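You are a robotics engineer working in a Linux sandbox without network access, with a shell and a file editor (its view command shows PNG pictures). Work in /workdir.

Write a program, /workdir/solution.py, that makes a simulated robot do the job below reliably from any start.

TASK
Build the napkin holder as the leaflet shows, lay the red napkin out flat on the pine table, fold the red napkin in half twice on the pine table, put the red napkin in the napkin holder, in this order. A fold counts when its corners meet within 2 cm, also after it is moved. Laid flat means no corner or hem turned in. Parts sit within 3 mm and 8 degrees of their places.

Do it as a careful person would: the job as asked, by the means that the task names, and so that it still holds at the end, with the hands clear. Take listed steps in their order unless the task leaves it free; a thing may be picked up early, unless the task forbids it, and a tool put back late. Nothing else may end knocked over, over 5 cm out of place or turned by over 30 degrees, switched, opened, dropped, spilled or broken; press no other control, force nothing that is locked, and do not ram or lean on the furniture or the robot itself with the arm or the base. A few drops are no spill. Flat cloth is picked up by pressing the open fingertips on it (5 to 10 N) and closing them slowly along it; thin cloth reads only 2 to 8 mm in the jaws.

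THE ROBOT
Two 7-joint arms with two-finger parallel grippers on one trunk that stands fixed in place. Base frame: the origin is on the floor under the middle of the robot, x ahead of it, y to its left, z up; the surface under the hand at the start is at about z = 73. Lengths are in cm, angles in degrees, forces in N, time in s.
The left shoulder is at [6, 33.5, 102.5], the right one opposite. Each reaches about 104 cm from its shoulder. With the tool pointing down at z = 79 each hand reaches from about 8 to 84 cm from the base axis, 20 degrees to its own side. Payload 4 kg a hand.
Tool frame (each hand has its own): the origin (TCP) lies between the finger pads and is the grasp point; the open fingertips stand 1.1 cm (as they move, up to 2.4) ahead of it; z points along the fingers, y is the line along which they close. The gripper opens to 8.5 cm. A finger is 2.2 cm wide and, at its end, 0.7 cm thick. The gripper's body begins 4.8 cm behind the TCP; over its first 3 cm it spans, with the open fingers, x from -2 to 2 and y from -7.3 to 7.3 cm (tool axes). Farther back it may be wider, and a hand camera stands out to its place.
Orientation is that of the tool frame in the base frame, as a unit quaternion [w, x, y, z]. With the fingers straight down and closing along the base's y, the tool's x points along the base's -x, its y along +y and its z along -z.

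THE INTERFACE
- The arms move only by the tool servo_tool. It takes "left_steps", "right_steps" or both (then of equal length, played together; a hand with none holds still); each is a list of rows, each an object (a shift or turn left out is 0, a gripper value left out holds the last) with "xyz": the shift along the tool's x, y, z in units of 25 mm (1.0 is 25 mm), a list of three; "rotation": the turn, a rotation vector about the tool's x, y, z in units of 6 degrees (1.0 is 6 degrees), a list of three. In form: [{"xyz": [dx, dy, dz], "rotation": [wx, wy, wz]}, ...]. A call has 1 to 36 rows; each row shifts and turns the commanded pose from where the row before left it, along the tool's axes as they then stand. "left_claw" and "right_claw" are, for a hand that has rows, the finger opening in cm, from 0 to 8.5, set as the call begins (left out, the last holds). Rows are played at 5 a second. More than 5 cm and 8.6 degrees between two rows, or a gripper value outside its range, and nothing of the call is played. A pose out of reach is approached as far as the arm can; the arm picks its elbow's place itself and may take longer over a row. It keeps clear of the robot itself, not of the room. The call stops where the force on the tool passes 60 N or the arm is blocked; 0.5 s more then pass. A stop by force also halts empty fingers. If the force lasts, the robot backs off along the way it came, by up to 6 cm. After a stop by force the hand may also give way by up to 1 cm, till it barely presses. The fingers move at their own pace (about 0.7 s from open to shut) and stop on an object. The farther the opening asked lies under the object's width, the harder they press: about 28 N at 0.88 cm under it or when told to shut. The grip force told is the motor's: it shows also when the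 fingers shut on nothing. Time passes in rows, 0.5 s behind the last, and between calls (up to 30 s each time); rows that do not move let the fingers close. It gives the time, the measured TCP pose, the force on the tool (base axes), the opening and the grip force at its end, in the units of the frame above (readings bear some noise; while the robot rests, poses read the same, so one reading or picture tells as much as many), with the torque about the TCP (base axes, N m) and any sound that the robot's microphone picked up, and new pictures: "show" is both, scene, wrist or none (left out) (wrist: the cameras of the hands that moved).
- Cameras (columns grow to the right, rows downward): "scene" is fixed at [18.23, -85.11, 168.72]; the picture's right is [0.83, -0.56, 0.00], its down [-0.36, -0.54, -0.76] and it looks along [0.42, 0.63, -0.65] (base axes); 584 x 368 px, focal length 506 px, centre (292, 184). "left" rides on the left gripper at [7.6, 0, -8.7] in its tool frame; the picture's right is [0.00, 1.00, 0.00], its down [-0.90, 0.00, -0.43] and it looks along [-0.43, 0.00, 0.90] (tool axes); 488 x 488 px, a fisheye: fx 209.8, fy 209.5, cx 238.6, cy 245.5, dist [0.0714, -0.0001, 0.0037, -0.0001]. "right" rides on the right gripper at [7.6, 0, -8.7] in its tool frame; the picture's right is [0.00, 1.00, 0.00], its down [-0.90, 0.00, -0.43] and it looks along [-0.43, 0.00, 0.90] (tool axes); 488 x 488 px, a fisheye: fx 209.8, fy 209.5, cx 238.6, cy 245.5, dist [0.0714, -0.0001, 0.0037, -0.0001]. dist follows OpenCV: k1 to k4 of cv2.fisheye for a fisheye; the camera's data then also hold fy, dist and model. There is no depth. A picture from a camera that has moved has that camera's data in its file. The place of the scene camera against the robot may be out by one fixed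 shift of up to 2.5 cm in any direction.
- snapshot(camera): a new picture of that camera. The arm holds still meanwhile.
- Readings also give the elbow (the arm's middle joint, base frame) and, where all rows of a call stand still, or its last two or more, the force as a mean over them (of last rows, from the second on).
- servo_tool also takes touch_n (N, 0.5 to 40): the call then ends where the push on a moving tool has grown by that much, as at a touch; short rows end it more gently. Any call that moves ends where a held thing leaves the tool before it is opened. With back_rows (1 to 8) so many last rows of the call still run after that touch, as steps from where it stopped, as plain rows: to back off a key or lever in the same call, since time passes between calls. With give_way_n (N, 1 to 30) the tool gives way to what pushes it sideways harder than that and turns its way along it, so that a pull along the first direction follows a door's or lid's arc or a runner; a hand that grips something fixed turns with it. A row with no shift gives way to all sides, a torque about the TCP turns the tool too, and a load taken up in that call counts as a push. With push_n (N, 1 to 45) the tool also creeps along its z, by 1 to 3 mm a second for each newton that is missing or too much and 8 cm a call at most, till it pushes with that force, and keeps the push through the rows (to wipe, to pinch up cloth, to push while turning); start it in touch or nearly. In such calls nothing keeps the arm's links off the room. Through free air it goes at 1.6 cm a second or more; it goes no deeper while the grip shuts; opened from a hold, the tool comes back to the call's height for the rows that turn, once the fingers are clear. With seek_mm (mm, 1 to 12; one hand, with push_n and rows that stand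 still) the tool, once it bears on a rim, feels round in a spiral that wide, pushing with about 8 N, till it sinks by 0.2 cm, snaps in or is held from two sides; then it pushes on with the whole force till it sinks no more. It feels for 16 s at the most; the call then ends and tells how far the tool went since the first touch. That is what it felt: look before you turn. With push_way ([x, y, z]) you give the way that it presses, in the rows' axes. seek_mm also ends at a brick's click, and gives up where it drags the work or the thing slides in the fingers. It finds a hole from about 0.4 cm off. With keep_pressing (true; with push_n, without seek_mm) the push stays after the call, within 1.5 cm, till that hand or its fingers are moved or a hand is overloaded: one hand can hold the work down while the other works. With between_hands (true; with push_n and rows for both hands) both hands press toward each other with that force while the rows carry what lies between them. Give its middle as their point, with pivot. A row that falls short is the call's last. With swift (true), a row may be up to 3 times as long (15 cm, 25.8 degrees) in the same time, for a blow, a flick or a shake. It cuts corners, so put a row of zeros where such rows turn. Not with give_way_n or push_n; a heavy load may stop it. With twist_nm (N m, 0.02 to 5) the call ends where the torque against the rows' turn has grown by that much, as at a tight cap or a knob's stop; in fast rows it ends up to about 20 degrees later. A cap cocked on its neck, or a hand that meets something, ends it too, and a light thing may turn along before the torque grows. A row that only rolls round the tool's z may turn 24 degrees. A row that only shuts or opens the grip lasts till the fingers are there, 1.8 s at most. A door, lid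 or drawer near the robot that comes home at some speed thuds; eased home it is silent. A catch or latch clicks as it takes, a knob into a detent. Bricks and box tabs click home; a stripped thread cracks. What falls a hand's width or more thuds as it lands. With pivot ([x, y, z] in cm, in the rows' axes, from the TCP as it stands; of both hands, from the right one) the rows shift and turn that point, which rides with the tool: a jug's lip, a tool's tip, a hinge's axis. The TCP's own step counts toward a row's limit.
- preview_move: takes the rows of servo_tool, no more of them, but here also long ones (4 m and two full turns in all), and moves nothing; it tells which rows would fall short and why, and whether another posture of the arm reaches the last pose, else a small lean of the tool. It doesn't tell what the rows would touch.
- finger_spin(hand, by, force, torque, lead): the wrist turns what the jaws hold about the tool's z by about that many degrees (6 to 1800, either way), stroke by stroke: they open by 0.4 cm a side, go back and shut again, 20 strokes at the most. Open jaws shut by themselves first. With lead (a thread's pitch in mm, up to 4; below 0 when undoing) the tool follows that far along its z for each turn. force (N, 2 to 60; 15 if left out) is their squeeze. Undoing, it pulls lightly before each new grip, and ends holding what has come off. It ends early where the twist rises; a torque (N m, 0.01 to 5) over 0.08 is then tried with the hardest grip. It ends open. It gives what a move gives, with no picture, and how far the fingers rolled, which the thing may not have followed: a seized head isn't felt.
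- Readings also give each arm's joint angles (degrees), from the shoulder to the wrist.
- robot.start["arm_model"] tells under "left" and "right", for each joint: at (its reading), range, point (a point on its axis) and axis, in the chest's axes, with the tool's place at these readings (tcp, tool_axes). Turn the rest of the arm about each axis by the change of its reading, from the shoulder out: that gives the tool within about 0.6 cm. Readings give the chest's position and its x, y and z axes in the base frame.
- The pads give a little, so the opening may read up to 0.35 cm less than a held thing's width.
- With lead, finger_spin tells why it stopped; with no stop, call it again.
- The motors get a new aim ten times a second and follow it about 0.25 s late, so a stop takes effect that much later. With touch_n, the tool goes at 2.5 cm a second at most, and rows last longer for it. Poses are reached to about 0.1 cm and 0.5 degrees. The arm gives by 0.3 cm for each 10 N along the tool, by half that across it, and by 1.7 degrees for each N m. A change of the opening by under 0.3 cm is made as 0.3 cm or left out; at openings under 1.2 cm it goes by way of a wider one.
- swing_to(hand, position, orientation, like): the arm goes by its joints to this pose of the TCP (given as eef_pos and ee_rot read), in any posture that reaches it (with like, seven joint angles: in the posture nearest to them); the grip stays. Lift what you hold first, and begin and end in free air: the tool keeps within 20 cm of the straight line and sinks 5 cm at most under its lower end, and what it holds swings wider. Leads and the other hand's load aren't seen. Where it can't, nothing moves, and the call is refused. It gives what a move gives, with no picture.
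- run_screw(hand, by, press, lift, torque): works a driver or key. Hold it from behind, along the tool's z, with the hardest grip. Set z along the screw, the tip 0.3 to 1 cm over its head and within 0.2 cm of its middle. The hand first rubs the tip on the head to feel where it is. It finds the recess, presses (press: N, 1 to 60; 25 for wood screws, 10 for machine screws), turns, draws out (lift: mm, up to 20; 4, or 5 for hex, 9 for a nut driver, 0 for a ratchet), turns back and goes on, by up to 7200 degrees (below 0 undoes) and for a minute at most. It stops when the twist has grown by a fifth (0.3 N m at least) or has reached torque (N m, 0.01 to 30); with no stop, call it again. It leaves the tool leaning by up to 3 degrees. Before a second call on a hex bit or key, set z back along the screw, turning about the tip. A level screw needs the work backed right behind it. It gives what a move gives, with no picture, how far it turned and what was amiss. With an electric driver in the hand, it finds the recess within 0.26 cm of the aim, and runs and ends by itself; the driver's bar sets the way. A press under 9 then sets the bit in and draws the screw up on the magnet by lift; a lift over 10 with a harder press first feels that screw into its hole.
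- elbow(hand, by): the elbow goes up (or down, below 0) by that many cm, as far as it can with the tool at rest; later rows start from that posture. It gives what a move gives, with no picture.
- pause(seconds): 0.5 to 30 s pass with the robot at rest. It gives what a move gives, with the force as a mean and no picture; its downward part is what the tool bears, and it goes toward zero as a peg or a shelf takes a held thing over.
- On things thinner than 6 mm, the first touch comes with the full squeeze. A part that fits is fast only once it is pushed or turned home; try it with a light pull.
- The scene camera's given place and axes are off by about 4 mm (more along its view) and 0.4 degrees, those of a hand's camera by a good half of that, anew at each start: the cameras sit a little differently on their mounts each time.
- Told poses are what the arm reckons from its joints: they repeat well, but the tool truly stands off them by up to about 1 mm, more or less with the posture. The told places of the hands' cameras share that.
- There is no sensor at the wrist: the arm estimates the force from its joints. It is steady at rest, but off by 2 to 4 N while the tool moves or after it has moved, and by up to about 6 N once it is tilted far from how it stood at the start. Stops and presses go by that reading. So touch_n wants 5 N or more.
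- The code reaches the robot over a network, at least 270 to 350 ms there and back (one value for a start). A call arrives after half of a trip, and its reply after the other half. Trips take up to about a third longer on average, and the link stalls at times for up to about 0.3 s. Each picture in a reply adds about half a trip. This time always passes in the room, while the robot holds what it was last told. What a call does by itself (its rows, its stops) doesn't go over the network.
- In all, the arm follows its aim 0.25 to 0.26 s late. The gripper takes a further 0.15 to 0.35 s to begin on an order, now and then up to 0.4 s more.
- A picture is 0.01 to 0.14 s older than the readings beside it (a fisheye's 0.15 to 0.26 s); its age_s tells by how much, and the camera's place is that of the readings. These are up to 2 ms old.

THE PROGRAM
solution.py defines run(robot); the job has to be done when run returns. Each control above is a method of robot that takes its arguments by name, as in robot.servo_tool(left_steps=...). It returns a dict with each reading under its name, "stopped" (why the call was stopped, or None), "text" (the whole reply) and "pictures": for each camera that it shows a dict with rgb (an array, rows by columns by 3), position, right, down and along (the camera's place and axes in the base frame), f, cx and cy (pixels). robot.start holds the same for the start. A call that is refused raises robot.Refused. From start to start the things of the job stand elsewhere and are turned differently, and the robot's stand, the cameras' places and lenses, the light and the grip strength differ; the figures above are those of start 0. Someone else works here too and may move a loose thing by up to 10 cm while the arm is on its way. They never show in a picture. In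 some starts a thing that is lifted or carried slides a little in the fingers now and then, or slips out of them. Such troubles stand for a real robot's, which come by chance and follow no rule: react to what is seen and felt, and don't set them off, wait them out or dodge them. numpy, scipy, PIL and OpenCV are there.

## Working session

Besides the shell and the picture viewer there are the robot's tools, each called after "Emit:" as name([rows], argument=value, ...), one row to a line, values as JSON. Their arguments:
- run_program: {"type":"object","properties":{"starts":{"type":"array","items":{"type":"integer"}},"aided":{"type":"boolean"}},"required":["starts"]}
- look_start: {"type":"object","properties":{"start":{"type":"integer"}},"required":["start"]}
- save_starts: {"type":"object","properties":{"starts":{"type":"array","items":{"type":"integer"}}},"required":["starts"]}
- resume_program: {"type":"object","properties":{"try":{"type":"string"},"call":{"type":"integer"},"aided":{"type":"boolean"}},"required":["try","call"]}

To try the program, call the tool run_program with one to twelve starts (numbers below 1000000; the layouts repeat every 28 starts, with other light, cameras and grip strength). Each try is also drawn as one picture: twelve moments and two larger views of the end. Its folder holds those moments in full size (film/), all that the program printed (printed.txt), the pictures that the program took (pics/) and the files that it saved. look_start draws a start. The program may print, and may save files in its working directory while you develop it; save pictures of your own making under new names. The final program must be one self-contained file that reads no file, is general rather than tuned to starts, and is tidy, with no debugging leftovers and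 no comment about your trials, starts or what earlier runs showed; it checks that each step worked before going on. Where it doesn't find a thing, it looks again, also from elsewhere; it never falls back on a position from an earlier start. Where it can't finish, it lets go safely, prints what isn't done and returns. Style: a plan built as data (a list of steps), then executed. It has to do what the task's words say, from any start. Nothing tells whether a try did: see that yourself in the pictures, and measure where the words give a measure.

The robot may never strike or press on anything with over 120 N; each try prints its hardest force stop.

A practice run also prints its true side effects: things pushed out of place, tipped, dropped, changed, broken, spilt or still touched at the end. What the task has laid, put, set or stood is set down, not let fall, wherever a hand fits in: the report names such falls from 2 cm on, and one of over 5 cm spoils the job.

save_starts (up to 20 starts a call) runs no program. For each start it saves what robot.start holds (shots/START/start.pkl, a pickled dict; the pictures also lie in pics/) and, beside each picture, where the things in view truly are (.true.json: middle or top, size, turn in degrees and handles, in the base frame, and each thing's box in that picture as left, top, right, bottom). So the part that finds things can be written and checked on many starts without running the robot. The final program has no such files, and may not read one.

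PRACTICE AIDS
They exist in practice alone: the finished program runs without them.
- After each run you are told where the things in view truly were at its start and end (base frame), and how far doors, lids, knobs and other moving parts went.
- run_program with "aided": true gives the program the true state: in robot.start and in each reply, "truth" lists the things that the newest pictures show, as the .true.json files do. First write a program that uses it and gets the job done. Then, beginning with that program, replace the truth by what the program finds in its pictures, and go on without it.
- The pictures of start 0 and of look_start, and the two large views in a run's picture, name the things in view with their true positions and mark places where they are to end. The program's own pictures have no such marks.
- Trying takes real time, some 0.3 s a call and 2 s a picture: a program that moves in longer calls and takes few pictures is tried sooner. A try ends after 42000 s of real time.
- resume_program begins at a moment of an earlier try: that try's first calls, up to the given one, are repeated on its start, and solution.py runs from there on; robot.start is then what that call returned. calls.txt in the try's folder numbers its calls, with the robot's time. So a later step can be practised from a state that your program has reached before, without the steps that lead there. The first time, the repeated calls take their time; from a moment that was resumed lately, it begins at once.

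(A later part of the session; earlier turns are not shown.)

```bash
cd /workdir && cat src/h_napkin.py; cat src/j_fold.py src/k_plan.py
```

```text
# ---------------------------------------------------------------- seeing the napkin

CLOTH_Z = TABLE_Z + 0.15
CHECK = 3.9
SIDE = 8 * CHECK
TABLE_EDGE, TABLE_END = -42.0, 58.7


def across(v):
    """The level vector a quarter turn to the left."""
    return np.array([-v[1], v[0]])


def crossing(way, point, other_way, other_point):
    """Where two level lines meet."""
    return point + way * np.linalg.lstsq(np.column_stack([way, -other_way]), other_point - point, rcond=None)[0][0]


@dataclass(eq=False)
class Corner:
    """A pointed place of the napkin's outline; `sides` lead away from it, the cloth to the left of the first."""
    tip: np.ndarray
    sides: np.ndarray
    gap: float = 0.0
    plain: float = 0.0

    def point(self, a, b):
        return self.tip + a * self.sides[0] + b * self.sides[1]


class Spread:
    """The napkin as seen from above, on the table's level."""

    def __init__(self, views, middle, z=CLOTH_Z):
        self.grid, self.z = Grid(middle, 40, 0.125), z
        points = self.grid.points(z)
        nearness = np.array([(view.sample(view.clear, points) > 0.9) / np.linalg.norm(points - view.origin, axis=-1)
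                             for view in views])
        self.seen = nearness.max(0) > 0
        self.redness = np.choose(nearness.argmax(0), [view.sample(view.redness, points) for view in views]) * self.seen
        full = np.median(np.r_[self.redness[self.redness > 0.4], 1.0])
        red = cv2.morphologyEx(np.uint8(self.redness > 0.3 * full), cv2.MORPH_OPEN, disc(1))
        outlines = cv2.findContours(cv2.morphologyEx(red, cv2.MORPH_CLOSE, disc(6)), cv2.RETR_EXTERNAL,
                                    cv2.CHAIN_APPROX_NONE)[0]
        outline = max(outlines, key=cv2.contourArea, default=np.zeros((1, 1, 2), np.int32))
        self.cloth = cv2.drawContours(np.zeros(self.grid.shape, np.float32), [outline], 0, 1, -1)
        self.area = self.cloth.sum() * self.grid.cell ** 2
        self.outline = self.evenly(self.grid.xy(outline[:, 0, ::-1]))
        ground = cv2.morphologyEx(self.redness, cv2.MORPH_CLOSE, disc(5))
        self.lines = np.clip((ground - self.redness) / np.maximum(0.5 * ground, 0.2), 0, 1) * self.cloth

    @staticmethod
    def evenly(points):
        """A closed line, smoothed, as points a millimetre apart that run anticlockwise."""
        points = ndimage.gaussian_filter1d(points, 1.5, axis=0, mode="wrap")
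        if cv2.contourArea(np.float32(points), oriented=True) < 0:
            points = points[::-1]
        run = np.r_[0, np.cumsum(np.linalg.norm(np.diff(points, axis=0), axis=1))]
        return np.column_stack([np.interp(np.arange(0, run[-1] + 0.05, 0.1), run, values) for values in points.T])

    def value(self, image, xy):
        return ndimage.map_coordinates(image, np.moveaxis(self.grid.cells(xy), -1, 0), order=1, output=float)

    @property
    def middle(self):
        return self.grid.xy(np.argwhere(self.cloth).mean(0))

    @property
    def in_full_view(self):
        rim = self.outline[:, None] + np.array([toward(angle)[:2] for angle in range(0, 360, 90)])
        return self.area > 60 and self.value(self.seen, rim).min() > 0.5

    def inside(self, margin):
        """Points on the cloth at least this far from its outline."""
        return self.grid.xy(np.argwhere(cv2.erode(self.cloth, disc(int(margin / self.grid.cell))))[::5])

    @cached_property
    def points(self):
        """All pointed places of the outline, those most like a flat corner of the napkin first."""
        ahead, behind = (np.roll(self.outline, -shift, 0) - self.outline for shift in (25, -25))
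        angle = np.degrees(np.arctan2(ahead[:, 0] * behind[:, 1] - ahead[:, 1] * behind[:, 0], np.sum(ahead * behind, 1)))
        angle = ndimage.gaussian_filter1d(angle % 360, 2, mode="wrap")
        peaks = np.flatnonzero((angle == ndimage.minimum_filter1d(angle, 41, mode="wrap")) & (angle < 135))
        return sorted(map(self.corner_at, peaks), key=lambda corner: -corner.plain)

    def corner_at(self, index):
        runs = [self.outline.take(index + way * np.arange(7, 36), 0, mode="wrap") for way in (1, -1)]
        sides = np.array([unit(run[-10:].mean(0) - run[:10].mean(0)) for run in runs])
        tip = crossing(sides[0], runs[0].mean(0), sides[1], runs[1].mean(0))
        if norm(tip - self.outline[index]) > 1.5:
            return Corner(self.outline[index], sides, 1.5)
        corner = Corner(tip, sides, np.linalg.norm(self.outline - tip, axis=1).min())
        corner.plain = self.plainness(corner)
        return corner

    def plainness(self, corner):
        """From 0 to 1, how much a corner looks like one whole check that lies flat, with bare table round it."""
        steps = np.arange(-1.0, 5.6, 0.1)
        a, b = np.meshgrid(steps, steps, indexing="ij")
        xy = corner.point(a[..., None], b[..., None])
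        lines, cloth, seen = (self.value(image, xy) for image in (self.lines, self.cloth, self.seen))
        score = np.exp(-(corner.sides[0] @ corner.sides[1] / 0.4) ** 2 - (corner.gap / 1.0) ** 2) * seen.mean() ** 4
        for image in (lines, lines.T):
            ridge = ndimage.maximum_filter1d(image[:, (steps > 0.7) & (steps < 5.2)], 4, axis=0).mean(1)
            score *= np.max(np.minimum(ridge / 0.8, 1) * np.exp(-((steps - CHECK + 0.1) / 0.9) ** 4))
        inner = (np.minimum(a, b) > 0.6) & (np.maximum(a, b) < 2.8)
        outer = (np.minimum(a, b) < -0.5) & (np.maximum(a, b) < 4)
        return float(score * np.exp(-5 * lines[inner].mean()) * (1 - cloth[outer].mean()))

    @cached_property
    def box(self):
        """The corners, anticlockwise, of the four straight lines that best follow the outline."""
        box = cv2.boxPoints(cv2.minAreaRect(np.float32(self.outline))).astype(float)
        for _ in range(2):
            ways = [unit(side) for side in np.roll(box, -1, 0) - box]
            nearest = np.argmin([np.abs((self.outline - start) @ across(way)) for start, way in zip(box, ways)], 0)
            if np.bincount(nearest, minlength=4).min() < 20:
                break
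            lines = [cv2.fitLine(np.float32(self.outline[nearest == k]) * 5, cv2.DIST_HUBER, 0, 0.01, 0.01).reshape(2, 2)
                     for k in range(4)]
            box = np.array([crossing(*lines[k - 1], *lines[k]) for k in range(4)]) / 5
        return box

    @property
    def lengths(self):
        return np.linalg.norm(np.roll(self.box, -1, 0) - self.box, axis=1)

    @property
    def dents(self):
        """For each corner of the box, how far the outline near it strays from the box."""
        box = np.float32(self.box)
        strays = np.abs([cv2.pointPolygonTest(box, point, True) for point in self.outline.tolist()])
        distances = np.linalg.norm(self.outline - self.box[:, None], axis=-1)
        return np.maximum(distances.min(1), (strays * (distances == distances.min(0))).max(1))

    @cached_property
    def checks(self):
        """The two directions of the white lines, and how far along each of them a line lies."""
        sides = np.roll(self.box, -1, 0) - self.box
        rough = np.degrees(np.angle(np.sum((sides @ (1, 1j)) ** 4))) / 4
        on_lines = self.grid.xy(np.argwhere(self.lines > 0.5)[::3])

        def beat(angle):
            return np.exp(2j * np.pi * (on_lines @ toward(angle)[:2]) / CHECK).sum()

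        yaw = max(rough + np.arange(-12, 12, 0.5), key=lambda angle: abs(beat(angle)) + abs(beat(angle + 90)))
        return np.array([toward(yaw)[:2], toward(yaw + 90)[:2]]), np.angle([beat(yaw), beat(yaw + 90)]) / (2 * np.pi) * CHECK

    def off_lines(self, points):
        """How far points lie beyond the nearest line, in both directions, if the checks are all even."""
        axes, offsets = self.checks
        return wrap(points @ axes.T - offsets, CHECK)

    @cached_property
    def square(self):
        """Where the corners would be if all of the napkin lay as its visible checks do."""
        axes, cloth, middle = self.checks[0], self.grid.xy(np.argwhere(self.cloth)[::3]), []
        for along, off in zip(axes @ cloth.T, self.off_lines(cloth.mean(0))):
            middle.append(min(along.mean() - off + CHECK * np.array([0, -1, 1]),
                              key=lambda line: np.sum(np.abs(along - line) > SIDE / 2 + 0.4)))
        return (middle + SIDE / 2 * np.array([(1, 1), (-1, 1), (-1, -1), (1, -1)])) @ axes

    @property
    def pleats(self):
        """The area of the white lines that lie out of place, as at a pleat or a turned-back corner."""
        on_lines = self.grid.xy(np.argwhere(self.lines * cv2.erode(self.cloth, disc(8)) > 0.5))
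        return np.sum(np.abs(self.off_lines(on_lines)).min(1) > 0.9) * self.grid.cell ** 2

    def shortfall(self):
        """The point of the whole napkin's rim that is farthest from any cloth, and the outline's point nearest to it."""
        rim = np.concatenate(np.linspace(self.square, np.roll(self.square, -1, 0), 12, endpoint=False))
        distances = np.linalg.norm(rim[:, None] - self.outline, axis=-1)
        worst = np.argmax(distances.min(1))
        return rim[worst], self.outline[distances[worst].argmin()]

    def is_box(self, short, long, slack):
        """Whether the outline is a clean rectangle of this size."""
        return np.abs(np.sort(self.lengths) - (short, short, long, long)).max() < slack and self.dents.max() < slack

    @property
    def is_flat(self):
        return self.is_box(SIDE - 0.3, SIDE - 0.3, 1.1) and norm(np.subtract(*self.shortfall())) < 1.4

    @property
    def is_even(self):
        """Whether the top layer has no pleat and its checks end at the outline's corners."""
        return self.pleats < 0.9 and np.linalg.norm(self.off_lines(self.box), axis=1).max() < 1.3

    @property
    def is_halved(self):
        return self.is_box(15.2, 30.8, 1.5) and self.is_even

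    @property
    def is_quartered(self):
        return self.is_box(15.2, 15.2, 1.5) and self.is_even

    @property
    def is_folded(self):
        return self.is_box(SIDE / 2, SIDE, 4) or self.is_box(SIDE / 2, SIDE / 2, 4)

    def lies_as_in(self, view):
        """Whether another picture shows cloth just inside this outline and none just outside it."""
        ways = np.roll(self.outline, -5, 0) - np.roll(self.outline, 5, 0)
        inward = np.c_[-ways[:, 1], ways[:, 0], 0 * ways[:, 0]] / np.linalg.norm(ways, axis=1)[:, None]
        inner, outer = (np.c_[self.outline, np.full(len(ways), self.z)] + side * inward for side in (1.0, -1.3))
        seen = np.minimum(view.sample(view.clear, inner), view.sample(view.clear, outer)) > 0.9
        seen &= np.linalg.norm(inner - view.origin, axis=1) < 2.2 * (view.origin[2] - self.z)
        agree = view.sample(view.redness, inner) - view.sample(view.redness, outer) > 0.25
        dbg('lies', seen.sum(), round(agree[seen].mean(), 2))
        return np.sum(agree & seen) >= 0.45 * seen.sum()

    def hems(self):
        """Places along the outline, as straight `Corner`s, scored by how much they look like a flat hem."""
        along, inward = np.meshgrid(np.arange(-2.5, 2.6, 0.1), np.arange(0.6, 4.8, 0.1), indexing="ij")
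        for index in range(0, len(self.outline), 15):
            run = self.outline.take(index + np.arange(-20, 21), 0, mode="wrap")
            way = unit(run[-1] - run[0])
            hem = Corner(run[20], np.array([way, across(way)]))
            lines = self.value(self.lines, hem.point(along[..., None], inward[..., None]))
            rung = ndimage.maximum_filter1d(lines[:, :24], 4, axis=0).mean(1).max()
            rail = ndimage.maximum_filter1d(lines[:, 26:], 4, axis=1).mean(0).max()
            bend = np.abs((run - run.mean(0)) @ across(way)).max()
            hem.plain = rung * rail * np.exp(-5 * max(lines[:, :24].mean() - 0.15, 0) - (bend / 0.5) ** 2)
            yield hem


def table_edge(view, middle, inward, half):
    """A point on the table's edge near `middle` and the heading from there on to the table; None if no edge shows."""
    best = (12.0, None)
    us, vs = np.arange(-7, 7, 0.15), np.arange(-half, half, 0.5)
    for yaw in inward + np.arange(-6, 6.1, 0.25):
        points = at(middle, TABLE_Z) + us[:, None, None] * toward(yaw) + vs[:, None] * toward(yaw + 90)
        sharp, soft = (ndimage.gaussian_filter1d(view.sample(view.rgb, points)[..., 0], blur, axis=0, order=1) / 0.15
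                       for blur in (2, 8))
        seen = ndimage.minimum_filter1d(view.sample(view.clear, points), 9, axis=0) > 0.9
        score = np.sum((sharp - soft) * seen, 1) / np.maximum(seen.sum(1), 30)
        if score.max() > best[0]:
            best = (score.max(), (at(middle, TABLE_Z) + us[score.argmax()] * toward(yaw), yaw))
    return best[1]


# ---------------------------------------------------------------- folding

CLAMP_ROW = -25.0
CREASE_BIAS = 0.4
HEM_BIAS = 1.5


class Folder(Spreader):
    """Folds the napkin, and lets it jut out over the table's left end where the left hand is to take it by its faces."""

    def fold_once(self):
        """Lifts the flat napkin at both ends of the crease and lays the hanging halves down together."""
        middles = (self.spread.square + np.roll(self.spread.square, -1, 0)) / 2
        left, right = (max(middles, key=lambda point: point @ self.way(angle)) for angle in (90, -90))
        way = unit(left - right)
        left, right = (end - CREASE_BIAS * across(way) for end in (left, right))
        poses = self.plan_pair([Hold(left - 1.4 * way, across(way)), Hold(right + 1.6 * way, across(way))], 4.4)
        if not poses:
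            self.spread_once(self.spread, self.way(180))
        if not poses or not self.pinch_up(poses, 4.4, 7.0, (0.1, 0.5)):
            return False
        bar, self.open_side = Bar(self.rig, self.table), self.way(0)
        bar.lift(19, step=1.2)
        stages = [(CLAMP_ROW - SIDE / 4 + ahead, LANE + 2, height, 0)
                  for ahead, height in ((22, 19), (22, 17.5), (19, 14), (13, 10.5), (6, 4.5), (0, 0.9))]
        bar.go(stages[0], step=1.5, swivel=4)
        self.rig.stay(HANDS, 5)
        bar.go(*stages[1:], step=1.2)
        self.release(HANDS, 3.5)
        self.look_closely(self.spot(CLAMP_ROW, LANE + 2))
        dbg_fold('F1', 0)
        return self.spread.is_halved

    def look_closely(self, around, support=TABLE_Z):
        return self.look(around, support + 0.35, support + 29)

    @cached_property
    def end(self):
        """The place on the table's left edge where the napkin is taken, and the heading from there on to the table."""
        for place in ((0, -6), (4, -12), (-5, -2)):
            view = self.view_from(self.spot(CLAMP_ROW + place[0], TABLE_END + place[1]), 100)
            if edge := table_edge(view, self.spot(CLAMP_ROW, TABLE_END), self.table.yaw - 90, 12):
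                return edge
        raise Trouble("the table's left end isn't to be seen")

    def inland(self, distance, height=0.0, aside=0.0):
        return self.end[0] + distance * toward(self.end[1]) + aside * toward(self.end[1] + 90) + height * UP

    def slide(self, xy, yaw, *stages):
        """Presses on the napkin with open fingers and takes it through stages of place and turn."""
        R = attitude(yaw)
        p = touching(xy, R, WIDE)
        if self.hover({"left": (p, R)}, WIDE):
            self.press("left", p, R, 8.0)
            way = [(at(xy, self.rig.place("left")[2]), attitude(yaw + spin)) for xy, spin in stages]
            self.rig.follow({"left": way}, step=1.2, swivel=4, push_n=8.0)
            self.rise(["left"])

    def jut(self, facing, overhang, corner=False):
        """Slides and turns the napkin till the side or corner that now faces this way juts out by that much."""
        outward = self.end[1] + 180
        for _ in range(8):
            box = self.spread.box
            outs = (box if corner else (box + np.roll(box, 1, 0)) / 2) - box.mean(0)
            out = max(outs, key=lambda out: out @ toward(facing)[:2])
            half = (SIDE / 8 ** 0.5 if corner else SIDE / 2) - 0.1
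            middle = box.mean(0) - out + half * unit(out)
            spin, to = wrap(outward - heading(out)), self.inland(half - overhang)[:2]
            dbg('jut', round(spin, 1), np.round(self.table.local(to) - self.table.local(middle), 1))
            slack = 2.0 if corner else 1.0
            if abs(spin) < 2 * slack and abs((to - middle) @ toward(outward)[:2]) < 0.35 * slack and norm(to - middle) < 0.8:
                return (self.end[0][:2] - middle) @ toward(self.end[1])[:2] + half
            free = self.spot(-21, 38)
            stages = [(free, 0), (free, spin)] if abs(spin) > 25 else []
            if abs(spin) > 25 or norm(to - middle) > 16:
                to = to - 3 * toward(outward)[:2]
            to = to + 0.25 * unit(to - middle)
            yaw = min(heading(out) + np.arange(0, 360, 90), key=lambda yaw: abs(wrap(yaw + spin / 2 - self.table.yaw)))
            self.slide(middle, yaw, *stages, (to, spin))
            facing = heading(out) + wrap(split_attitude(self.rig.pose("left")[1])[0] - yaw)
            if not self.look_closely(to).is_folded:
                break
        raise Trouble("the napkin can't be brought to the table's edge")

    def clamp(self, overhang, aside):
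        """Brings one finger up under the jutting cloth and shuts the other on it; tells whether the hand has it."""
        rig, R = self.rig, attitude(self.end[1] + 90, 42, self.end[1])

        def pose(out, height, opening):
            return self.inland(-out, height, aside) - R @ (0, -opening / 2, fingertip(opening)), R

        rig.swing("left", drawn_in("left", pose(-2, 11, 6)[0], R), R, (-24, 55, 34, 80, -50, 90))
        if not rig.move("left", *pose(overhang + 1.5, 1.4, 6), claw=6) and self.spread.lies_as_in(rig.view("left")):
            stages = ((overhang + 1.5, -2.8), (0.7, -2.8), (1.0, -1.3), (0.8, -0.5))
            rig.follow({"left": [pose(*stage, 6) for stage in stages]}, step=0.8, touch_n=8)
            dbg_view()
            for out, height, opening in ((0.6, -0.3, 4.5), (0.45, -0.1, 3.2), (0.35, 0.0, 2.0)):
                rig.move("left", *pose(out, height, opening), claw=opening)
            rig.stay(["left"], 4, claw=0)
            dbg_view('clamped')
            if self.has_cloth("left"):
                return True
            rig.move("left", *pose(overhang + 3, 1.4, 3), claw=3, step=0.5)
        self.rise(["left"])
        return False

    def take_at_edge(self, facing, overhang, corner=False):
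        """Takes the side or corner of the napkin that now faces this way; gives how far it juts out then."""
        for _ in range(4):
            jutting = self.jut(facing, overhang, corner)
            if self.clamp(jutting, 0 if corner else HEM_BIAS):
                return jutting
            facing = self.end[1] + 180
            if not self.look_closely(self.spread.middle).is_folded:
                break
        raise Trouble("the napkin can't be taken at the table's edge")

    def fold_again(self):
        """Takes the left end of the halved napkin and lays it over on the right one."""
        rig, inward = self.rig, self.end[1]
        overhang = self.take_at_edge(inward + 180, 2.0)
        last, self.open_side = SIDE - 2 * overhang - 0.2, self.way(-45)

        def pose(distance, height, lean):
            R = attitude(inward + 90, lean, inward)
            return self.inland(distance, height, HEM_BIAS) - fingertip(0) * R[:, 2], R

        stages = ((1.2, 2.4, 20), (3, 3.1, -10), (6, 3.1, -30), (12, 3.1, -35), (last - 5, 3, -35), (last, 0.9, -35))
        rig.follow({"left": [pose(*stage) for stage in stages]}, step=0.7, swivel=4)
        dbg_view('held')
        rig.stay(["left"], 3, claw=1.5)
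        rig.move("left", *pose(last + 0.3, 2.0, -38), claw=3.8, step=0.3)
        rig.follow({"left": [pose(last + 2, 2.4, -38), pose(last + 5, 3.5, -38)]}, step=0.6)
        self.rise(["left"])
        self.look_closely(self.inland(0.75 * SIDE - overhang)[:2])
        dbg_fold('F2', 0)
        return self.spread.is_quartered

    def put_in_holder(self):
        """Carries the folded napkin by its four corners and lays it along the holder's diagonal."""
        rig, builder, inward = self.rig, self.builder, self.end[1]
        self.take_at_edge(self.table.yaw - 45, 3.0, corner=True)
        builder.find_holder()
        rig.park("right")
        holder, yaw, self.open_side = builder.holder, builder.holder.yaw + 45, self.way(135)

        def pose(along, height):
            return swayed("left", holder.point(-0.8, 1.5, HOLDER_TOP + height) + along * toward(yaw + 90), attitude(yaw), yaw - 90)

        way = [swayed("left", self.inland(by, height), attitude(inward + 90, lean, inward), inward)
               for by, height, lean in ((1.5, 6, 35), (5, 13, 20), (12, 20, 0), (14, 25, 0))]
        rig.follow({"left": way}, step=1.2, swivel=4)
        dbg_fold('hang')
        rig.follow({"left": [pose(25, 27), pose(-8, 27), pose(-11.5, 21)]}, step=1.5, swivel=4)
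        rig.stay(["left"], 5)
        rig.follow({"left": [pose(*stage) for stage in ((-11.5, 19), (-9, 16.5), (-3, 13), (3, 7.5), (6.6, 0.8))]}, step=1.0)
        dbg_fold('laid')
        rig.stay(["left"], 4, claw=3.0)
        rig.follow({"left": [pose(7.6, 1.4), pose(8.2, 2.6), pose(8.4, 4), pose(8.4, 10)]}, step=0.6)
        spread = self.look_closely(holder.point(-3, 3)[:2], HOLDER_TOP)
        dbg_fold('END', 0)
        inside = np.abs(holder.local(spread.outline)).max() < SOCKET_OFFSET
        return inside and spread.is_box(15, 15, 3.2) and spread.pleats < 1.8


# ---------------------------------------------------------------- the plan

@dataclass
class Step:
    """`act` does the step and tells whether it worked; if not, the plan goes on from `back` steps before it."""
    name: str
    act: callable
    back: int = 0
    tries: int = 2


def make_plan(builder, folder):
    fences = [Step(f"set a fence in the {slot} slot", partial(builder.fill, slot)) for slot in SLOTS]
    trees = [Step(f"set a tree in the {hole} hole", partial(builder.fill, hole)) for hole in HOLES]
    return [Step("find the holder's base", builder.begin),
            *fences,
            *trees,
            Step("see that the holder is complete", builder.is_complete, back=len(fences + trees), tries=3),
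            Step("lay the napkin out flat", folder.lay_flat, tries=3),
            Step("fold the napkin in half", folder.fold_once, back=1, tries=10),
            Step("fold the napkin in half again", folder.fold_again, back=2, tries=5),
            Step("put the napkin in the holder", folder.put_in_holder, back=3, tries=3),
            Step("see that the holder is still complete", builder.is_complete)]


def execute(plan, rig):
    """Works through the plan; gives the steps that aren't done."""
    index = 0
    while index < len(plan):
        step = plan[index]
        dbg('STEP', step.name)
        try:
            done = step.act()
        except (Trouble, rig.robot.Refused) as trouble:
            print(f"{step.name}: {trouble}")
            rig.put_down_all()
            done = False
        step.tries -= not done
        if not step.tries:
            break
        index += 1 if done else -step.back
    return plan[index:]


def run(robot):
    rig = Rig(robot)
    builder = Builder(rig)
    undone = execute(make_plan(builder, Folder(rig, builder)), rig)
    rig.put_down_all()
    print("Not done: " + "; ".join(step.name for step in undone) if undone else "All steps are done.")
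```

```bash
cd /workdir && cat src/i_cloth.py
```

```text
# ---------------------------------------------------------------- handling cloth

PINCH, BITE = 4.0, 2.8
WORK_MIDDLE = (-20.0, 37.0)
LANE = WORK_MIDDLE[1]
FAR_ROW = -6.0
OVERSHOOT, SLACK = 2.0, 7.0
SWAYS = rotation([(roll, pitch, 0) for pitch, roll in sorted(itertools.product(range(-60, 61, 2), range(-45, 46, 3)),
                                                             key=lambda sway: sway[0] ** 2 + 4 * sway[1] ** 2)])


@dataclass(eq=False)
class Hold:
    """Where the fingers stand, and the line along which they close, to pinch up cloth near a point of its edge."""
    point: np.ndarray
    closing: np.ndarray
    worth: float = 0.0
    edge: np.ndarray = None


def touching(xy, R, opening, z=TABLE_Z):
    """The TCP's place at which the lowest edge of the fingertips touches a level at this point."""
    low = fingertip(opening) * R[:, 2] - 1.1 * np.clip(R[2, 0] / 0.15, -1, 1) * R[:, 0]
    tips = block((-1.1, 1.1), (-opening / 2 - 0.7, opening / 2 + 0.7), [fingertip(opening)]) @ R.T
    return at(np.asarray(xy)[:2] - low[:2], z - tips[:, 2].min())


def gripper_points(p, R, opening):
    boxes = [block(*(np.linspace(low, high, 4) for low, high in box.T)) for box in gripper_boxes(opening)]
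    points = np.concatenate(boxes)
    return np.r_[points, points * (1, -1, 1)] @ R.T + p


def apart(left, right):
    """Whether the hands keep clear of each other at these poses, with the arms uncrossed."""
    gap = gripper_gaps((gripper_points(*left, PINCH) - right[0]) @ right[1], gripper_boxes(PINCH)).min()
    order = wrap(bearing("right", wrist_of(*left)) - bearing("right", wrist_of(*right)))
    beyond = norm((wrist_of(*left) - SHOULDER["right"])[:2]) - norm((wrist_of(*right) - SHOULDER["right"])[:2])
    return gap > 2.5 and (order > 5 or beyond > 15 and order > -14)


def downward(R):
    return (-UP @ R).tolist()


def swayed(hand, tip, R, yaw):
    """The pose with the shut fingertips at a point, swayed from R, by choice along `yaw`, no more than reach needs."""
    attitudes = turn(UP, yaw) @ SWAYS @ turn(UP, -yaw) @ R
    wrists = tip - (WRIST_TO_TCP + fingertip(0)) * attitudes[:, :, 2]
    reach = np.linalg.norm(wrists - SHOULDER[hand], axis=1)
    R = attitudes[np.max([reach - WRIST_REACH + 2, 33 - reach, 25 - wrists[:, 0], 0 * reach], 0).argmin()]
    return tip - fingertip(0) * R[:, 2], R


class Bar:
    """Both hands with cloth between them, moved as one by stages: their middle in the table's axes, height, heading."""

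    def __init__(self, rig, table):
        self.rig, self.table = rig, table
        left, right = self.tips()
        self.width, yaw = norm(left - right), heading(left - right) - 90
        self.attitudes = {hand: turn(UP, -yaw) @ rig.pose(hand)[1] for hand in HANDS}
        self.stage = np.array([*table.local((left + right) / 2), left[2] - TABLE_Z, wrap(yaw - table.yaw)])

    def tips(self):
        return [p + fingertip(0) * R[:, 2] for p, R in map(self.rig.pose, HANDS)]

    def pose(self, hand, u, v, height, angle):
        yaw = self.table.yaw + angle
        tip = self.table.point(u, v, TABLE_Z + height) + toward(yaw + (90 if hand == "left" else -90)) * self.width / 2
        return swayed(hand, tip, turn(UP, yaw) @ self.attitudes[hand], yaw)

    def go(self, *stages, **options):
        way = []
        for stage in np.array(stages, float):
            count = int(max(abs(stage[3] - self.stage[3]) / 15, norm(stage[:3] - self.stage[:3]) / 10)) + 1
            way, self.stage = way + list(np.linspace(self.stage, stage, count + 1)[1:]), stage
        stopped = self.rig.follow({hand: [self.pose(hand, *stage) for stage in way] for hand in HANDS}, **options)
        dbg_if(stopped, 'STOP', self.stage)
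        return stopped

    def lift(self, height, **options):
        return self.go((*self.stage[:2], height, self.stage[3]), **options)

    def stretch(self, width):
        """Draws the hands apart to that width, or till the cloth is taut."""
        if width > self.width:
            self.width = width
            if self.go(self.stage, step=0.3, touch_n=5):
                self.width = norm(np.subtract(*self.tips())) - 0.8


class Hands:
    """Pinching, pressing and dragging cloth on the table beside the holder."""

    def __init__(self, rig, builder):
        self.rig, self.builder = rig, builder
        self.spread, self.open_side = None, np.zeros(2)

    @cached_property
    def table(self):
        frame = self.builder.frame
        for place in ((-26, 35), (-20, 28), (-32, 40)):
            if edge := table_edge(self.view_from(frame.point(*place)), frame.point(TABLE_EDGE, 35), frame.yaw, 20):
                point, yaw = edge
                return Holder((point - TABLE_EDGE * toward(yaw) - 35 * toward(yaw + 90))[:2], yaw)
        raise Trouble("the table's edge isn't to be seen")

    def spot(self, u, v):
        return self.table.point(u, v)[:2]

    def way(self, angle):
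        return toward(self.table.yaw + angle)[:2]

    def view_from(self, xy, height=110.0):
        """A picture from the left hand's camera, with the right hand out of the way."""
        rig, frame = self.rig, self.builder.frame
        aside = drawn_in("right", frame.point(-22, -20, 98), attitude(15, 10, 15))
        if rig.place("right")[1] > aside[1] + 2:
            rig.travel("right", aside, attitude(15, 10, 15), height=92)
        rig.unwind("right", 75)
        cramped = max(38 - norm((at(xy, 0) - SHOULDER["left"])[:2]), 0)
        return rig.look_down("left", at(xy, height) + cramped * toward(frame.yaw), frame.yaw, 7 - min(2 * cramped, 13), WIDE)

    def look(self, around=None, z=CLOTH_Z, height=110.0):
        """The napkin, seen whole from above."""
        spots = [self.spot(*place) for place in ((8, 34), WORK_MIDDLE, (-15, 5), (20, 40))]
        spots = ([] if around is None else [around]) + spots
        for attempt in range(8):
            middle = spots.pop(0)
            view = self.view_from(middle - self.way(0), height)
            spread = Spread([view], middle, z)
            dbg_look(spread, view)
            if spread.area > 60 and norm(spread.middle - middle) < (10 if spread.in_full_view else 2 * (attempt > 1)):
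                self.spread = spread
                return spread
            spots, height = [spread.middle] + spots if spread.area > 30 else spots + [middle], 110.0
        raise Trouble("the napkin isn't to be seen")

    def stands(self, hand, xy, closing, opening=PINCH):
        """(cost, place, attitude) for either way round to set both fingertips down at a point, where in reach."""
        z = HOLDER_TOP if np.abs(self.builder.holder.local(xy)).max() < HOLDER_HALF - 3 else TABLE_Z
        obstacles, found = self.builder.obstacles(), []
        obstacles = obstacles[(np.linalg.norm(obstacles[:, :2] - xy, axis=1) < 32) & (obstacles[:, 2] > z + 0.1)]
        for yaw in heading(closing) + np.array([-90, 90]):
            for lean in sorted(range(-25, 46, 5), key=abs):
                R = attitude(yaw, lean, yaw)
                p = touching(xy, R, opening, z)
                room = gripper_gaps((obstacles - p) @ R, gripper_boxes(opening)).min(initial=9)
                if room > 0.6 and all(reachable(hand, p + lift * UP, R, WRIST_REACH - 0.7) for lift in (0, 3)):
                    found.append(((lean / 25) ** 2 + (wrap(yaw - bearing(hand, p)) / 90) ** 2, p, R))
                    break
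        return sorted(found, key=lambda stand: stand[0])

    def plan_pair(self, pair, opening=PINCH):
        """Each hand's pose at its hold, such that the hands can then turn to stand side by side, or None."""
        spin, options = wrap(self.table.yaw + 90 - heading(pair[0].point - pair[1].point)), []
        for hand, hold, side in zip(HANDS, pair, (90, -90)):
            middle = bearing(hand, self.spot(*WORK_MIDDLE) + 15 * self.way(side))
            options.append([(cost + ((wrap(split_attitude(R)[0] - middle) + spin) / 100) ** 4, (p, R))
                            for cost, p, R in self.stands(hand, hold.point, hold.closing, opening)])
        plans = [(left[0] + right[0], {"left": left[1], "right": right[1]})
                 for left, right in itertools.product(*options) if apart(left[1], right[1])]
        return min(plans, key=lambda plan: plan[0], default=(0, None))[1]

    def hover(self, poses, opening):
        """Brings the hands over their poses; tells whether they got there and the napkin still lies as last seen."""
        rig = self.rig
        stopped = any(rig.follow({hand: rig.over(hand, p + 4 * UP, R, 88.0)}, claws={hand: opening})
                      for hand, (p, R) in poses.items())
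        if stopped or not self.spread.lies_as_in(rig.view("left")):
            self.rise(poses)
            return False
        return True

    def press(self, hand, p, R, force):
        """Sets the hovering fingertips down where `touching` has put them, and presses."""
        self.rig.move(hand, p + 0.7 * UP, R, step=1.5)
        self.rig.stay([hand], 5, push_n=force, push_way=downward(R))

    def has_cloth(self, hand):
        return self.rig.opening(hand) > 0.1

    def pinch_up(self, poses, opening=PINCH, force=7.0, widths=(0.1, 2.0)):
        """Pinches up the cloth with each of the hands; tells whether they all have it."""
        rig = self.rig
        if not self.hover(poses, opening):
            return False
        for hand, (p, R) in poses.items():
            self.press(hand, p, R, force)
        rig.stay(poses, 4, claw=0, push_n=force)
        rig.follow({hand: [(rig.place(hand) + UP, None)] for hand in poses}, step=1)
        dbg('pinched', [rig.opening(hand) for hand in poses])
        if all(widths[0] < rig.opening(hand) < widths[1] for hand in poses):
            return True
        self.release(poses, opening)
        return False

    def rise(self, hands, by=8.0):
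        poses = {hand: self.rig.pose(hand) for hand in hands}
        self.rig.follow({hand: [(p + 2 * UP, R), (drawn_in(hand, p + by * UP, R), R)] for hand, (p, R) in poses.items()},
                        step=2.5)

    def release(self, hands, opening=PINCH):
        self.rig.stay(hands, 4, claw=opening)
        self.rise(hands)

    def fetch(self, spread):
        """Slides the napkin to where both hands reach it."""
        by = self.spot(*WORK_MIDDLE) - spread.middle
        corners = [corner.point(3.5, 3.5) for corner in spread.points if corner.plain > 0.4]
        ahead = [point for point in corners if unit(point - spread.middle) @ unit(by) > 0.3]
        inner = sorted(spread.inside(2.75), key=lambda point: 2 * abs((point - spread.middle) @ across(by)) - point @ by)
        for point in ahead + inner[::5]:
            for _, p, R in self.stands("left", point, across(toward(bearing("left", point))), 0.0):
                if reachable("left", p + at(by, 0), R):
                    if self.hover({"left": (p, R)}, 0.0):
                        self.press("left", p, R, 6.0)
                        self.rig.shift("left", at(by, 0), step=1.8, push_n=6.0, push_way=downward(R))
                        self.rise(["left"])
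                    return
        raise Trouble("the napkin is out of reach")


class Spreader(Hands):
    """Lifts the napkin by one hem, lays it with that hem over the table's front edge and draws it back."""

    def holds(self, spread):
        found = []
        for corner in spread.points:
            inward = unit(corner.sides.sum(0))
            tip = corner.tip + corner.gap * inward * (corner.plain < 0.25)
            worth = 0.5 + 2 * corner.plain
            if corner.sides[0] @ corner.sides[1] > 0.6:
                found.append(Hold(tip + BITE * inward, inward, worth, tip))
            else:
                found += [Hold(tip + BITE * side + 1.0 * sign * across(side), side, worth, tip)
                          for side, sign in zip(corner.sides, (1, -1))]
        return found + [Hold(hem.point(0, BITE), hem.sides[1], 0.8 * hem.plain, hem.tip) for hem in spread.hems()]

    def pairs(self, spread, facing):
        """Pairs of holds for the left and the right hand, the most promising first."""
        def promise(left, right):
            span = left.edge - right.edge
            inward = -across(unit(span))
            offsets = (spread.outline - right.edge) @ inward
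            overhang = min(-offsets.min(), offsets.max() + 12 * (facing is None))
            square = abs(left.closing @ inward) + abs(right.closing @ inward)
            between = np.linalg.norm(edges - left.edge, axis=1) + np.linalg.norm(edges - right.edge, axis=1) < norm(span) + 0.5
            hem = np.minimum(worths[between], 0.4).sum() / 3
            wanted = 0 if facing is None else 3 * unit((left.edge + right.edge) / 2 - middle) @ facing + hem
            return (left.worth + right.worth + min(norm(span), 29) / 12 - max(norm(span) - 32, 0) / 2
                    - overhang / 8 + square / 2 + wanted)

        middle, holds = spread.middle, self.holds(spread)
        edges, worths = np.array([hold.edge for hold in holds]), np.array([hold.worth for hold in holds])
        pairs = [pair for pair in itertools.permutations(holds, 2)
                 if norm(pair[0].point - pair[1].point) > 12 and unit(pair[0].point - pair[1].point) @ self.way(110) > -0.1]
        return sorted(((promise(*pair), pair) for pair in pairs), key=lambda item: -item[0])

    def lay_over_edge(self):
        """Lifts the pinched napkin, pulls it taut and lays it toward the robot; a bunched one stays short of the edge."""
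        bar = Bar(self.rig, self.table)
        u, v, _, angle = bar.stage
        bar.go((u, v, 12, angle), (-18, (v + LANE) / 2, 32, angle), (-16, LANE, 33, 0), step=2.5)
        bar.stretch(SIDE - 2.2)
        bar.go((0, LANE, 32, 0), (-3, LANE, 27, 0), (-9, LANE, 23, 0), (-22, LANE, 13, 0), step=2.0)
        laid = Spread([self.rig.view(hand) for hand in HANDS], self.spot(*WORK_MIDDLE))
        band = np.array([self.spot(u, LANE + v) for u in range(-15, -9) for v in range(-11, 12)])
        dbg('band', round(laid.value(laid.cloth, band).mean(), 2), round(laid.value(laid.seen, band).mean(), 2), round(bar.width, 1))
        safe = laid.value(laid.cloth, band).mean() > 0.65 and bar.width > 21 and all(map(self.has_cloth, HANDS))
        bar.go((TABLE_EDGE - OVERSHOOT, LANE, 2.2, 0) if safe else (TABLE_EDGE + 10, LANE, 1, 0), step=2.0)
        self.release(HANDS)
        return safe

    def draw_back(self, spread):
        """Presses on the napkin's far corners, lets it down over the edge a little and draws it on to the table."""
        points = [max(spread.inside(1.75), key=lambda point: point @ self.way(angle)) for angle in (40, -40)]
        rows = self.table.local(points)[:, 0]
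        by, slack = self.way(0) * (FAR_ROW - rows.max()), self.way(0) * np.clip(rows.min() - TABLE_EDGE - 6, 0, SLACK)
        poses = {}
        for hand, point in zip(HANDS, points):
            stands = self.stands(hand, point + by, across(toward(bearing(hand, point + by))), 0.0)
            if not stands or not reachable(hand, stands[0][1] - at(by, 0), stands[0][2]):
                return self.fetch(spread)
            poses[hand] = stands[0][1] - at(by, 0), stands[0][2]
        if not apart(*poses.values()):
            return self.fetch(spread)
        if not self.hover(poses, 0.0):
            return None
        for hand in HANDS:
            self.press(hand, *poses[hand], 6.0)
        for shift in (-slack, slack + by):
            self.rig.follow({hand: [(self.rig.place(hand) + at(shift, 0), None)] for hand in HANDS}, step=1.5, push_n=6.0)
        self.rise(HANDS)

    def shake_out(self, spread):
        """Lifts the top layer by one corner, so that the napkin falls open, and lays it toward the robot."""
        for corner in sorted(spread.points, key=lambda corner: -corner.tip @ self.open_side * spread.is_folded):
            inward = unit(corner.sides.sum(0))
            for _, p, R in self.stands("left", corner.tip + 3.6 * inward, inward, 3.0)[:1]:
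                if self.pinch_up({"left": (p, R)}, 3.0, 6.0):
                    stages = ((-18, 46), (-6, 46), (-8, 38), (-20, 18), (-36, 1.2))
                    tips = [p + 10 * UP] + [self.table.point(u, LANE, TABLE_Z + height) for u, height in stages]
                    self.rig.follow({"left": [swayed("left", tip, R, self.table.yaw) for tip in tips]}, step=2.5)
                    self.release(["left"])
                return
        self.fetch(spread)

    def spread_once(self, spread, facing=None):
        pairs = self.pairs(spread, facing)
        far = norm(spread.middle - self.spot(*WORK_MIDDLE)) > 14
        for promise, pair in pairs[:80 * (not far)]:
            if poses := self.plan_pair(pair):
                dbg_pair(pair)
                if self.pinch_up(poses) and self.lay_over_edge():
                    self.draw_back(self.look(self.spot(-29, LANE)))
                return
        self.fetch(spread)

    def lay_flat(self):
        """Works on the napkin till it lies flat within both hands' reach."""
        middle, areas = self.spot(*WORK_MIDDLE), []
        for attempt in range(20):
            self.rig.unwind("left", 65)
            spread = self.look(middle if attempt else self.spread and self.spread.middle)
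            if spread.is_flat and norm(spread.middle - middle) < 10:
                return True
            in_holder = np.abs(self.builder.holder.local(spread.outline)).max(1).min() < HOLDER_HALF
            stuck = len(areas) > 3 and max(spread.area, *areas[-3:]) < min(1.1 * max(areas[:-3]), 0.8 * SIDE ** 2)
            if not in_holder and (spread.is_flat or norm(spread.middle - middle) > 14):
                self.fetch(spread)
            elif attempt < 2 and spread.is_box(SIDE / 2, SIDE, 3):
                self.spread_once(spread, self.open_side)
            elif in_holder or spread.is_folded or stuck:
                self.shake_out(spread)
                areas = []
            else:
                if spread.area > 0.8 * SIDE ** 2:
                    facing = self.way(0 if len(areas) % 4 == 3 else -90)
                else:
                    facing = unit(unit(spread.points[0].tip - spread.middle) + self.way(0) / 2) if areas else None
                self.spread_once(spread, facing)
                areas.append(spread.area)
        return False
```

```bash
cd /workdir && cat dev/t_neat.py; python dev/t_neat.py 046; cat dev/lg.sh dev/fs.sh lg.sh fs.sh 2>/dev/null
```

```text
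exec(open('/workdir/dev/off.py').read())
import re,os
from multiprocessing import Pool
def one(a):
    d,n,tag=a
    pics,t=pickle.load(open(f'{d}/pic_{n:03d}.pkl','rb'))
    if 'left' not in pics: return None
    v=mkview(pics['left'],mount=np.load(d+'/mount.npy')); nap=[x for x in t if 'red napkin' in x['name']][0]
    c=np.array(nap['own_corners']); D=np.linalg.norm(c[:,None]-c,axis=-1)
    err=D.max() if tag!='F1' else min(max(D[0,1],D[2,3]),max(D[0,3],D[1,2]))
    s=Spread([v],np.array(nap['centre'][:2]),76.15 if tag=='END' else 73.35)
    if not s.is_folded: return None
    near=np.argsort(np.linalg.norm(s.box[:,None]-c[:,:2],axis=-1).min(1))
    off=s.off_lines(s.box)[near]
    return tag,round(err,1),d[-11:].strip('/'),n,'pl',round(s.pleats,1),'off',*np.round(np.linalg.norm(off,axis=1),1),'dent',*np.round(s.dents[near],1),'len',*np.round(np.sort(s.lengths),1)
jobs=[]
for d in sorted(sum((glob.glob(f'/workdir/runs/{r}_*') for r in sys.argv[1:]),[])):
    for l in open(d+'/log.txt'):
        m=re.match(r'\s+>> (F1|F2|END) (\d+) ',l)
        if m and os.path.exists(d+'/mount.npy'): jobs.append((d,int(m[2]),m[1]))
for r in sorted(filter(None,Pool(6).map(one,jobs))): print(*r)
END 1.2 046_start22 355 pl 0.0 off 0.9 1.4 1.1 1.1 dent 0.8 0.2 0.7 0.3 len 14.4 14.8 15.6 15.6
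END 1.3 046_start7 397 pl 0.0 off 0.8 0.6 0.5 0.8 dent 0.4 0.3 0.2 0.4 len 14.5 15.0 15.5 15.5
END 1.6 046_start1 347 pl 0.0 off 1.4 1.2 1.5 1.3 dent 0.4 0.3 0.2 0.3 len 14.5 15.5 15.6 15.8
END 1.6 046_start9 406 pl 0.0 off 1.7 2.2 1.5 1.6 dent 0.3 1.7 0.2 0.3 len 13.4 15.5 15.6 15.7
END 1.7 046_start13 374 pl 0.0 off 1.6 1.4 1.7 1.4 dent 0.3 0.3 0.3 0.3 len 14.5 15.6 15.6 16.0
END 1.8 046_start19 336 pl 0.0 off 1.1 1.1 0.8 1.0 dent 0.5 0.3 0.2 0.2 len 14.4 15.5 15.6 15.7
END 1.9 046_start11 396 pl 0.0 off 1.4 1.8 1.3 1.5 dent 0.3 0.6 0.2 0.5 len 14.8 15.4 15.6 16.2
END 2.4 046_start20 740 pl 0.0 off 1.2 1.5 1.6 1.1 dent 0.5 0.3 0.3 0.3 len 14.5 15.1 15.7 16.1
END 2.5 046_start2 1305 pl 0.5 off 0.5 0.5 0.1 0.3 dent 0.3 0.2 0.3 0.3 len 14.7 15.3 15.3 15.5
F1 0.4 046_start13 302 pl 0.0 off 0.2 0.3 0.1 0.1 dent 0.3 0.2 0.3 0.3 len 15.2 15.5 31.1 31.2
F1 0.5 046_start3 881 pl 0.0 off 0.3 0.2 0.2 0.2 dent 0.4 0.4 0.3 0.3 len 15.1 15.4 30.9 31.0
F1 0.8 046_start20 490 pl 0.3 off 0.2 0.5 1.3 0.2 dent 0.6 0.6 0.8 0.3 len 14.4 15.1 30.2 31.4
F1 0.8 046_start9 334 pl 0.0 off 0.2 0.4 0.4 0.4 dent 0.5 0.3 0.4 0.3 len 15.1 15.6 30.5 31.2
F1 0.9 046_start19 264 pl 0.0 off 0.5 0.3 0.9 0.4 dent 0.6 0.6 0.5 0.3 len 15.1 15.3 30.0 31.7
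F1 0.9 046_start20 354 pl 0.0 off 0.1 0.5 0.5 0.2 dent 0.5 0.3 0.3 0.3 len 15.1 15.3 30.5 31.4
F1 0.9 046_start22 283 pl 0.0 off 0.1 0.5 0.6 0.7 dent 0.6 0.5 0.3 0.2 len 15.1 15.3 30.0 31.6
F1 1.0 046_start7 325 pl 0.0 off 0.1 0.4 0.8 0.7 dent 0.7 0.8 0.7 0.7 len 15.2 15.3 29.7 31.6
F1 1.1 046_start11 324 pl 0.0 off 0.2 0.3 0.9 0.6 dent 0.6 0.4 0.6 0.4 len 15.1 15.2 29.8 31.5
F1 1.1 046_start20 670 pl 0.0 off 0.6 0.4 0.3 0.6 dent 0.3 0.3 0.4 0.4 len 14.7 14.7 31.1 31.2
F1 1.3 046_start4 257 pl 0.0 off 0.2 0.3 0.2 0.5 dent 0.5 0.3 0.3 0.3 len 15.3 15.6 30.6 31.4
F1 1.5 046_start1 275 pl 0.0 off 0.1 0.4 0.3 0.3 dent 0.3 0.2 0.2 0.3 len 15.0 15.3 30.9 31.1
F1 2.2 046_start2 1233 pl 0.1 off 0.1 0.4 0.8 0.3 dent 0.6 0.6 0.4 0.4 len 14.9 15.5 30.7 31.5
F1 2.9 046_start2 647 pl 0.0 off 1.8 0.1 1.3 1.2 dent 0.6 1.0 0.5 0.3 len 14.5 16.2 30.9 31.0
F1 3.0 046_start2 780 pl 0.0 off 1.7 1.1 1.6 0.6 dent 1.1 1.5 0.4 0.6 len 15.0 15.0 30.4 32.3
F1 3.1 046_start2 345 pl 5.2 off 0.6 1.9 1.3 0.5 dent 0.7 0.6 0.5 0.4 len 15.3 15.4 30.2 31.0
F1 3.7 046_start3 1009 pl 0.8 off 0.4 1.0 1.1 1.5 dent 0.9 0.3 0.7 0.9 len 13.7 16.2 30.7 30.9
F2 1.0 046_start1 304 pl 0.0 off 1.0 1.0 0.9 0.9 dent 1.0 0.2 0.3 0.2 len 15.0 15.4 15.6 15.6
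F2 1.0 046_start9 363 pl 0.0 off 1.3 1.1 0.5 0.8 dent 0.7 0.3 0.6 0.5 len 14.6 15.3 15.5 15.7
F2 1.1 046_start13 331 pl 0.0 off 1.3 1.1 0.9 1.0 dent 0.3 0.2 0.2 0.4 len 15.0 15.4 15.6 15.7
F2 1.1 046_start22 312 pl 0.0 off 0.6 1.0 0.4 0.6 dent 0.7 0.2 0.3 0.2 len 14.5 15.0 15.4 15.5
F2 1.2 046_start3 910 pl 0.0 off 1.3 1.1 0.7 0.6 dent 0.8 0.2 0.5 0.2 len 14.8 15.5 15.7 15.7
F2 1.2 046_start4 286 pl 0.0 off 1.4 1.1 0.6 0.7 dent 1.2 0.2 0.7 0.3 len 15.3 15.4 15.5 15.8
F2 1.2 046_start7 354 pl 0.0 off 0.4 0.3 0.3 0.4 dent 0.5 0.3 0.4 0.3 len 15.1 15.1 15.4 15.6
F2 1.4 046_start11 353 pl 0.0 off 1.2 1.3 1.0 1.2 dent 1.1 0.3 0.2 0.4 len 14.8 15.5 15.6 15.7
F2 1.6 046_start19 293 pl 0.0 off 0.8 0.5 0.3 0.6 dent 0.5 0.3 0.2 0.3 len 14.9 15.0 15.7 15.8
F2 2.1 046_start20 383 pl 0.0 off 1.9 1.5 1.9 1.6 dent 0.2 0.2 0.2 0.4 len 15.0 15.4 16.1 16.2
F2 2.5 046_start20 697 pl 0.0 off 0.7 0.6 0.6 0.8 dent 0.2 0.2 0.2 0.3 len 14.8 15.4 15.5 15.6
F2 2.6 046_start2 1262 pl 0.9 off 0.4 0.5 0.1 0.3 dent 0.3 0.2 0.2 0.3 len 14.8 15.3 15.6 15.6
#!/bin/bash
# lg.sh RUN [from] [to]: compact log
d=$(ls -d /workdir/runs/*$1 | tail -1)
sed -e 's/ j \[[^]]*\]//g' -e "s/'//g" -e 's/ real [0-9]*//' -e 's/_steps//g' -e 's/servo //' -e 's/push_way: \[[^]]*\],\? \?//' $d/log.txt | grep -v snapshot | awk -v a=${2:-0} -v b=${3:-9999} '{ if ($1+0>0) n=$1; if (n>=a && n<=b) print }' | cut -c1-${W:-190}
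#!/bin/bash
# fs.sh RUNPREFIX [pattern]: fold states
for d in /workdir/runs/$1*; do echo ${d##*/}; grep -h ">>.* top .* w " $d/log.txt | grep "${2:-.}" | cut -c7-${W:-150}; done
```

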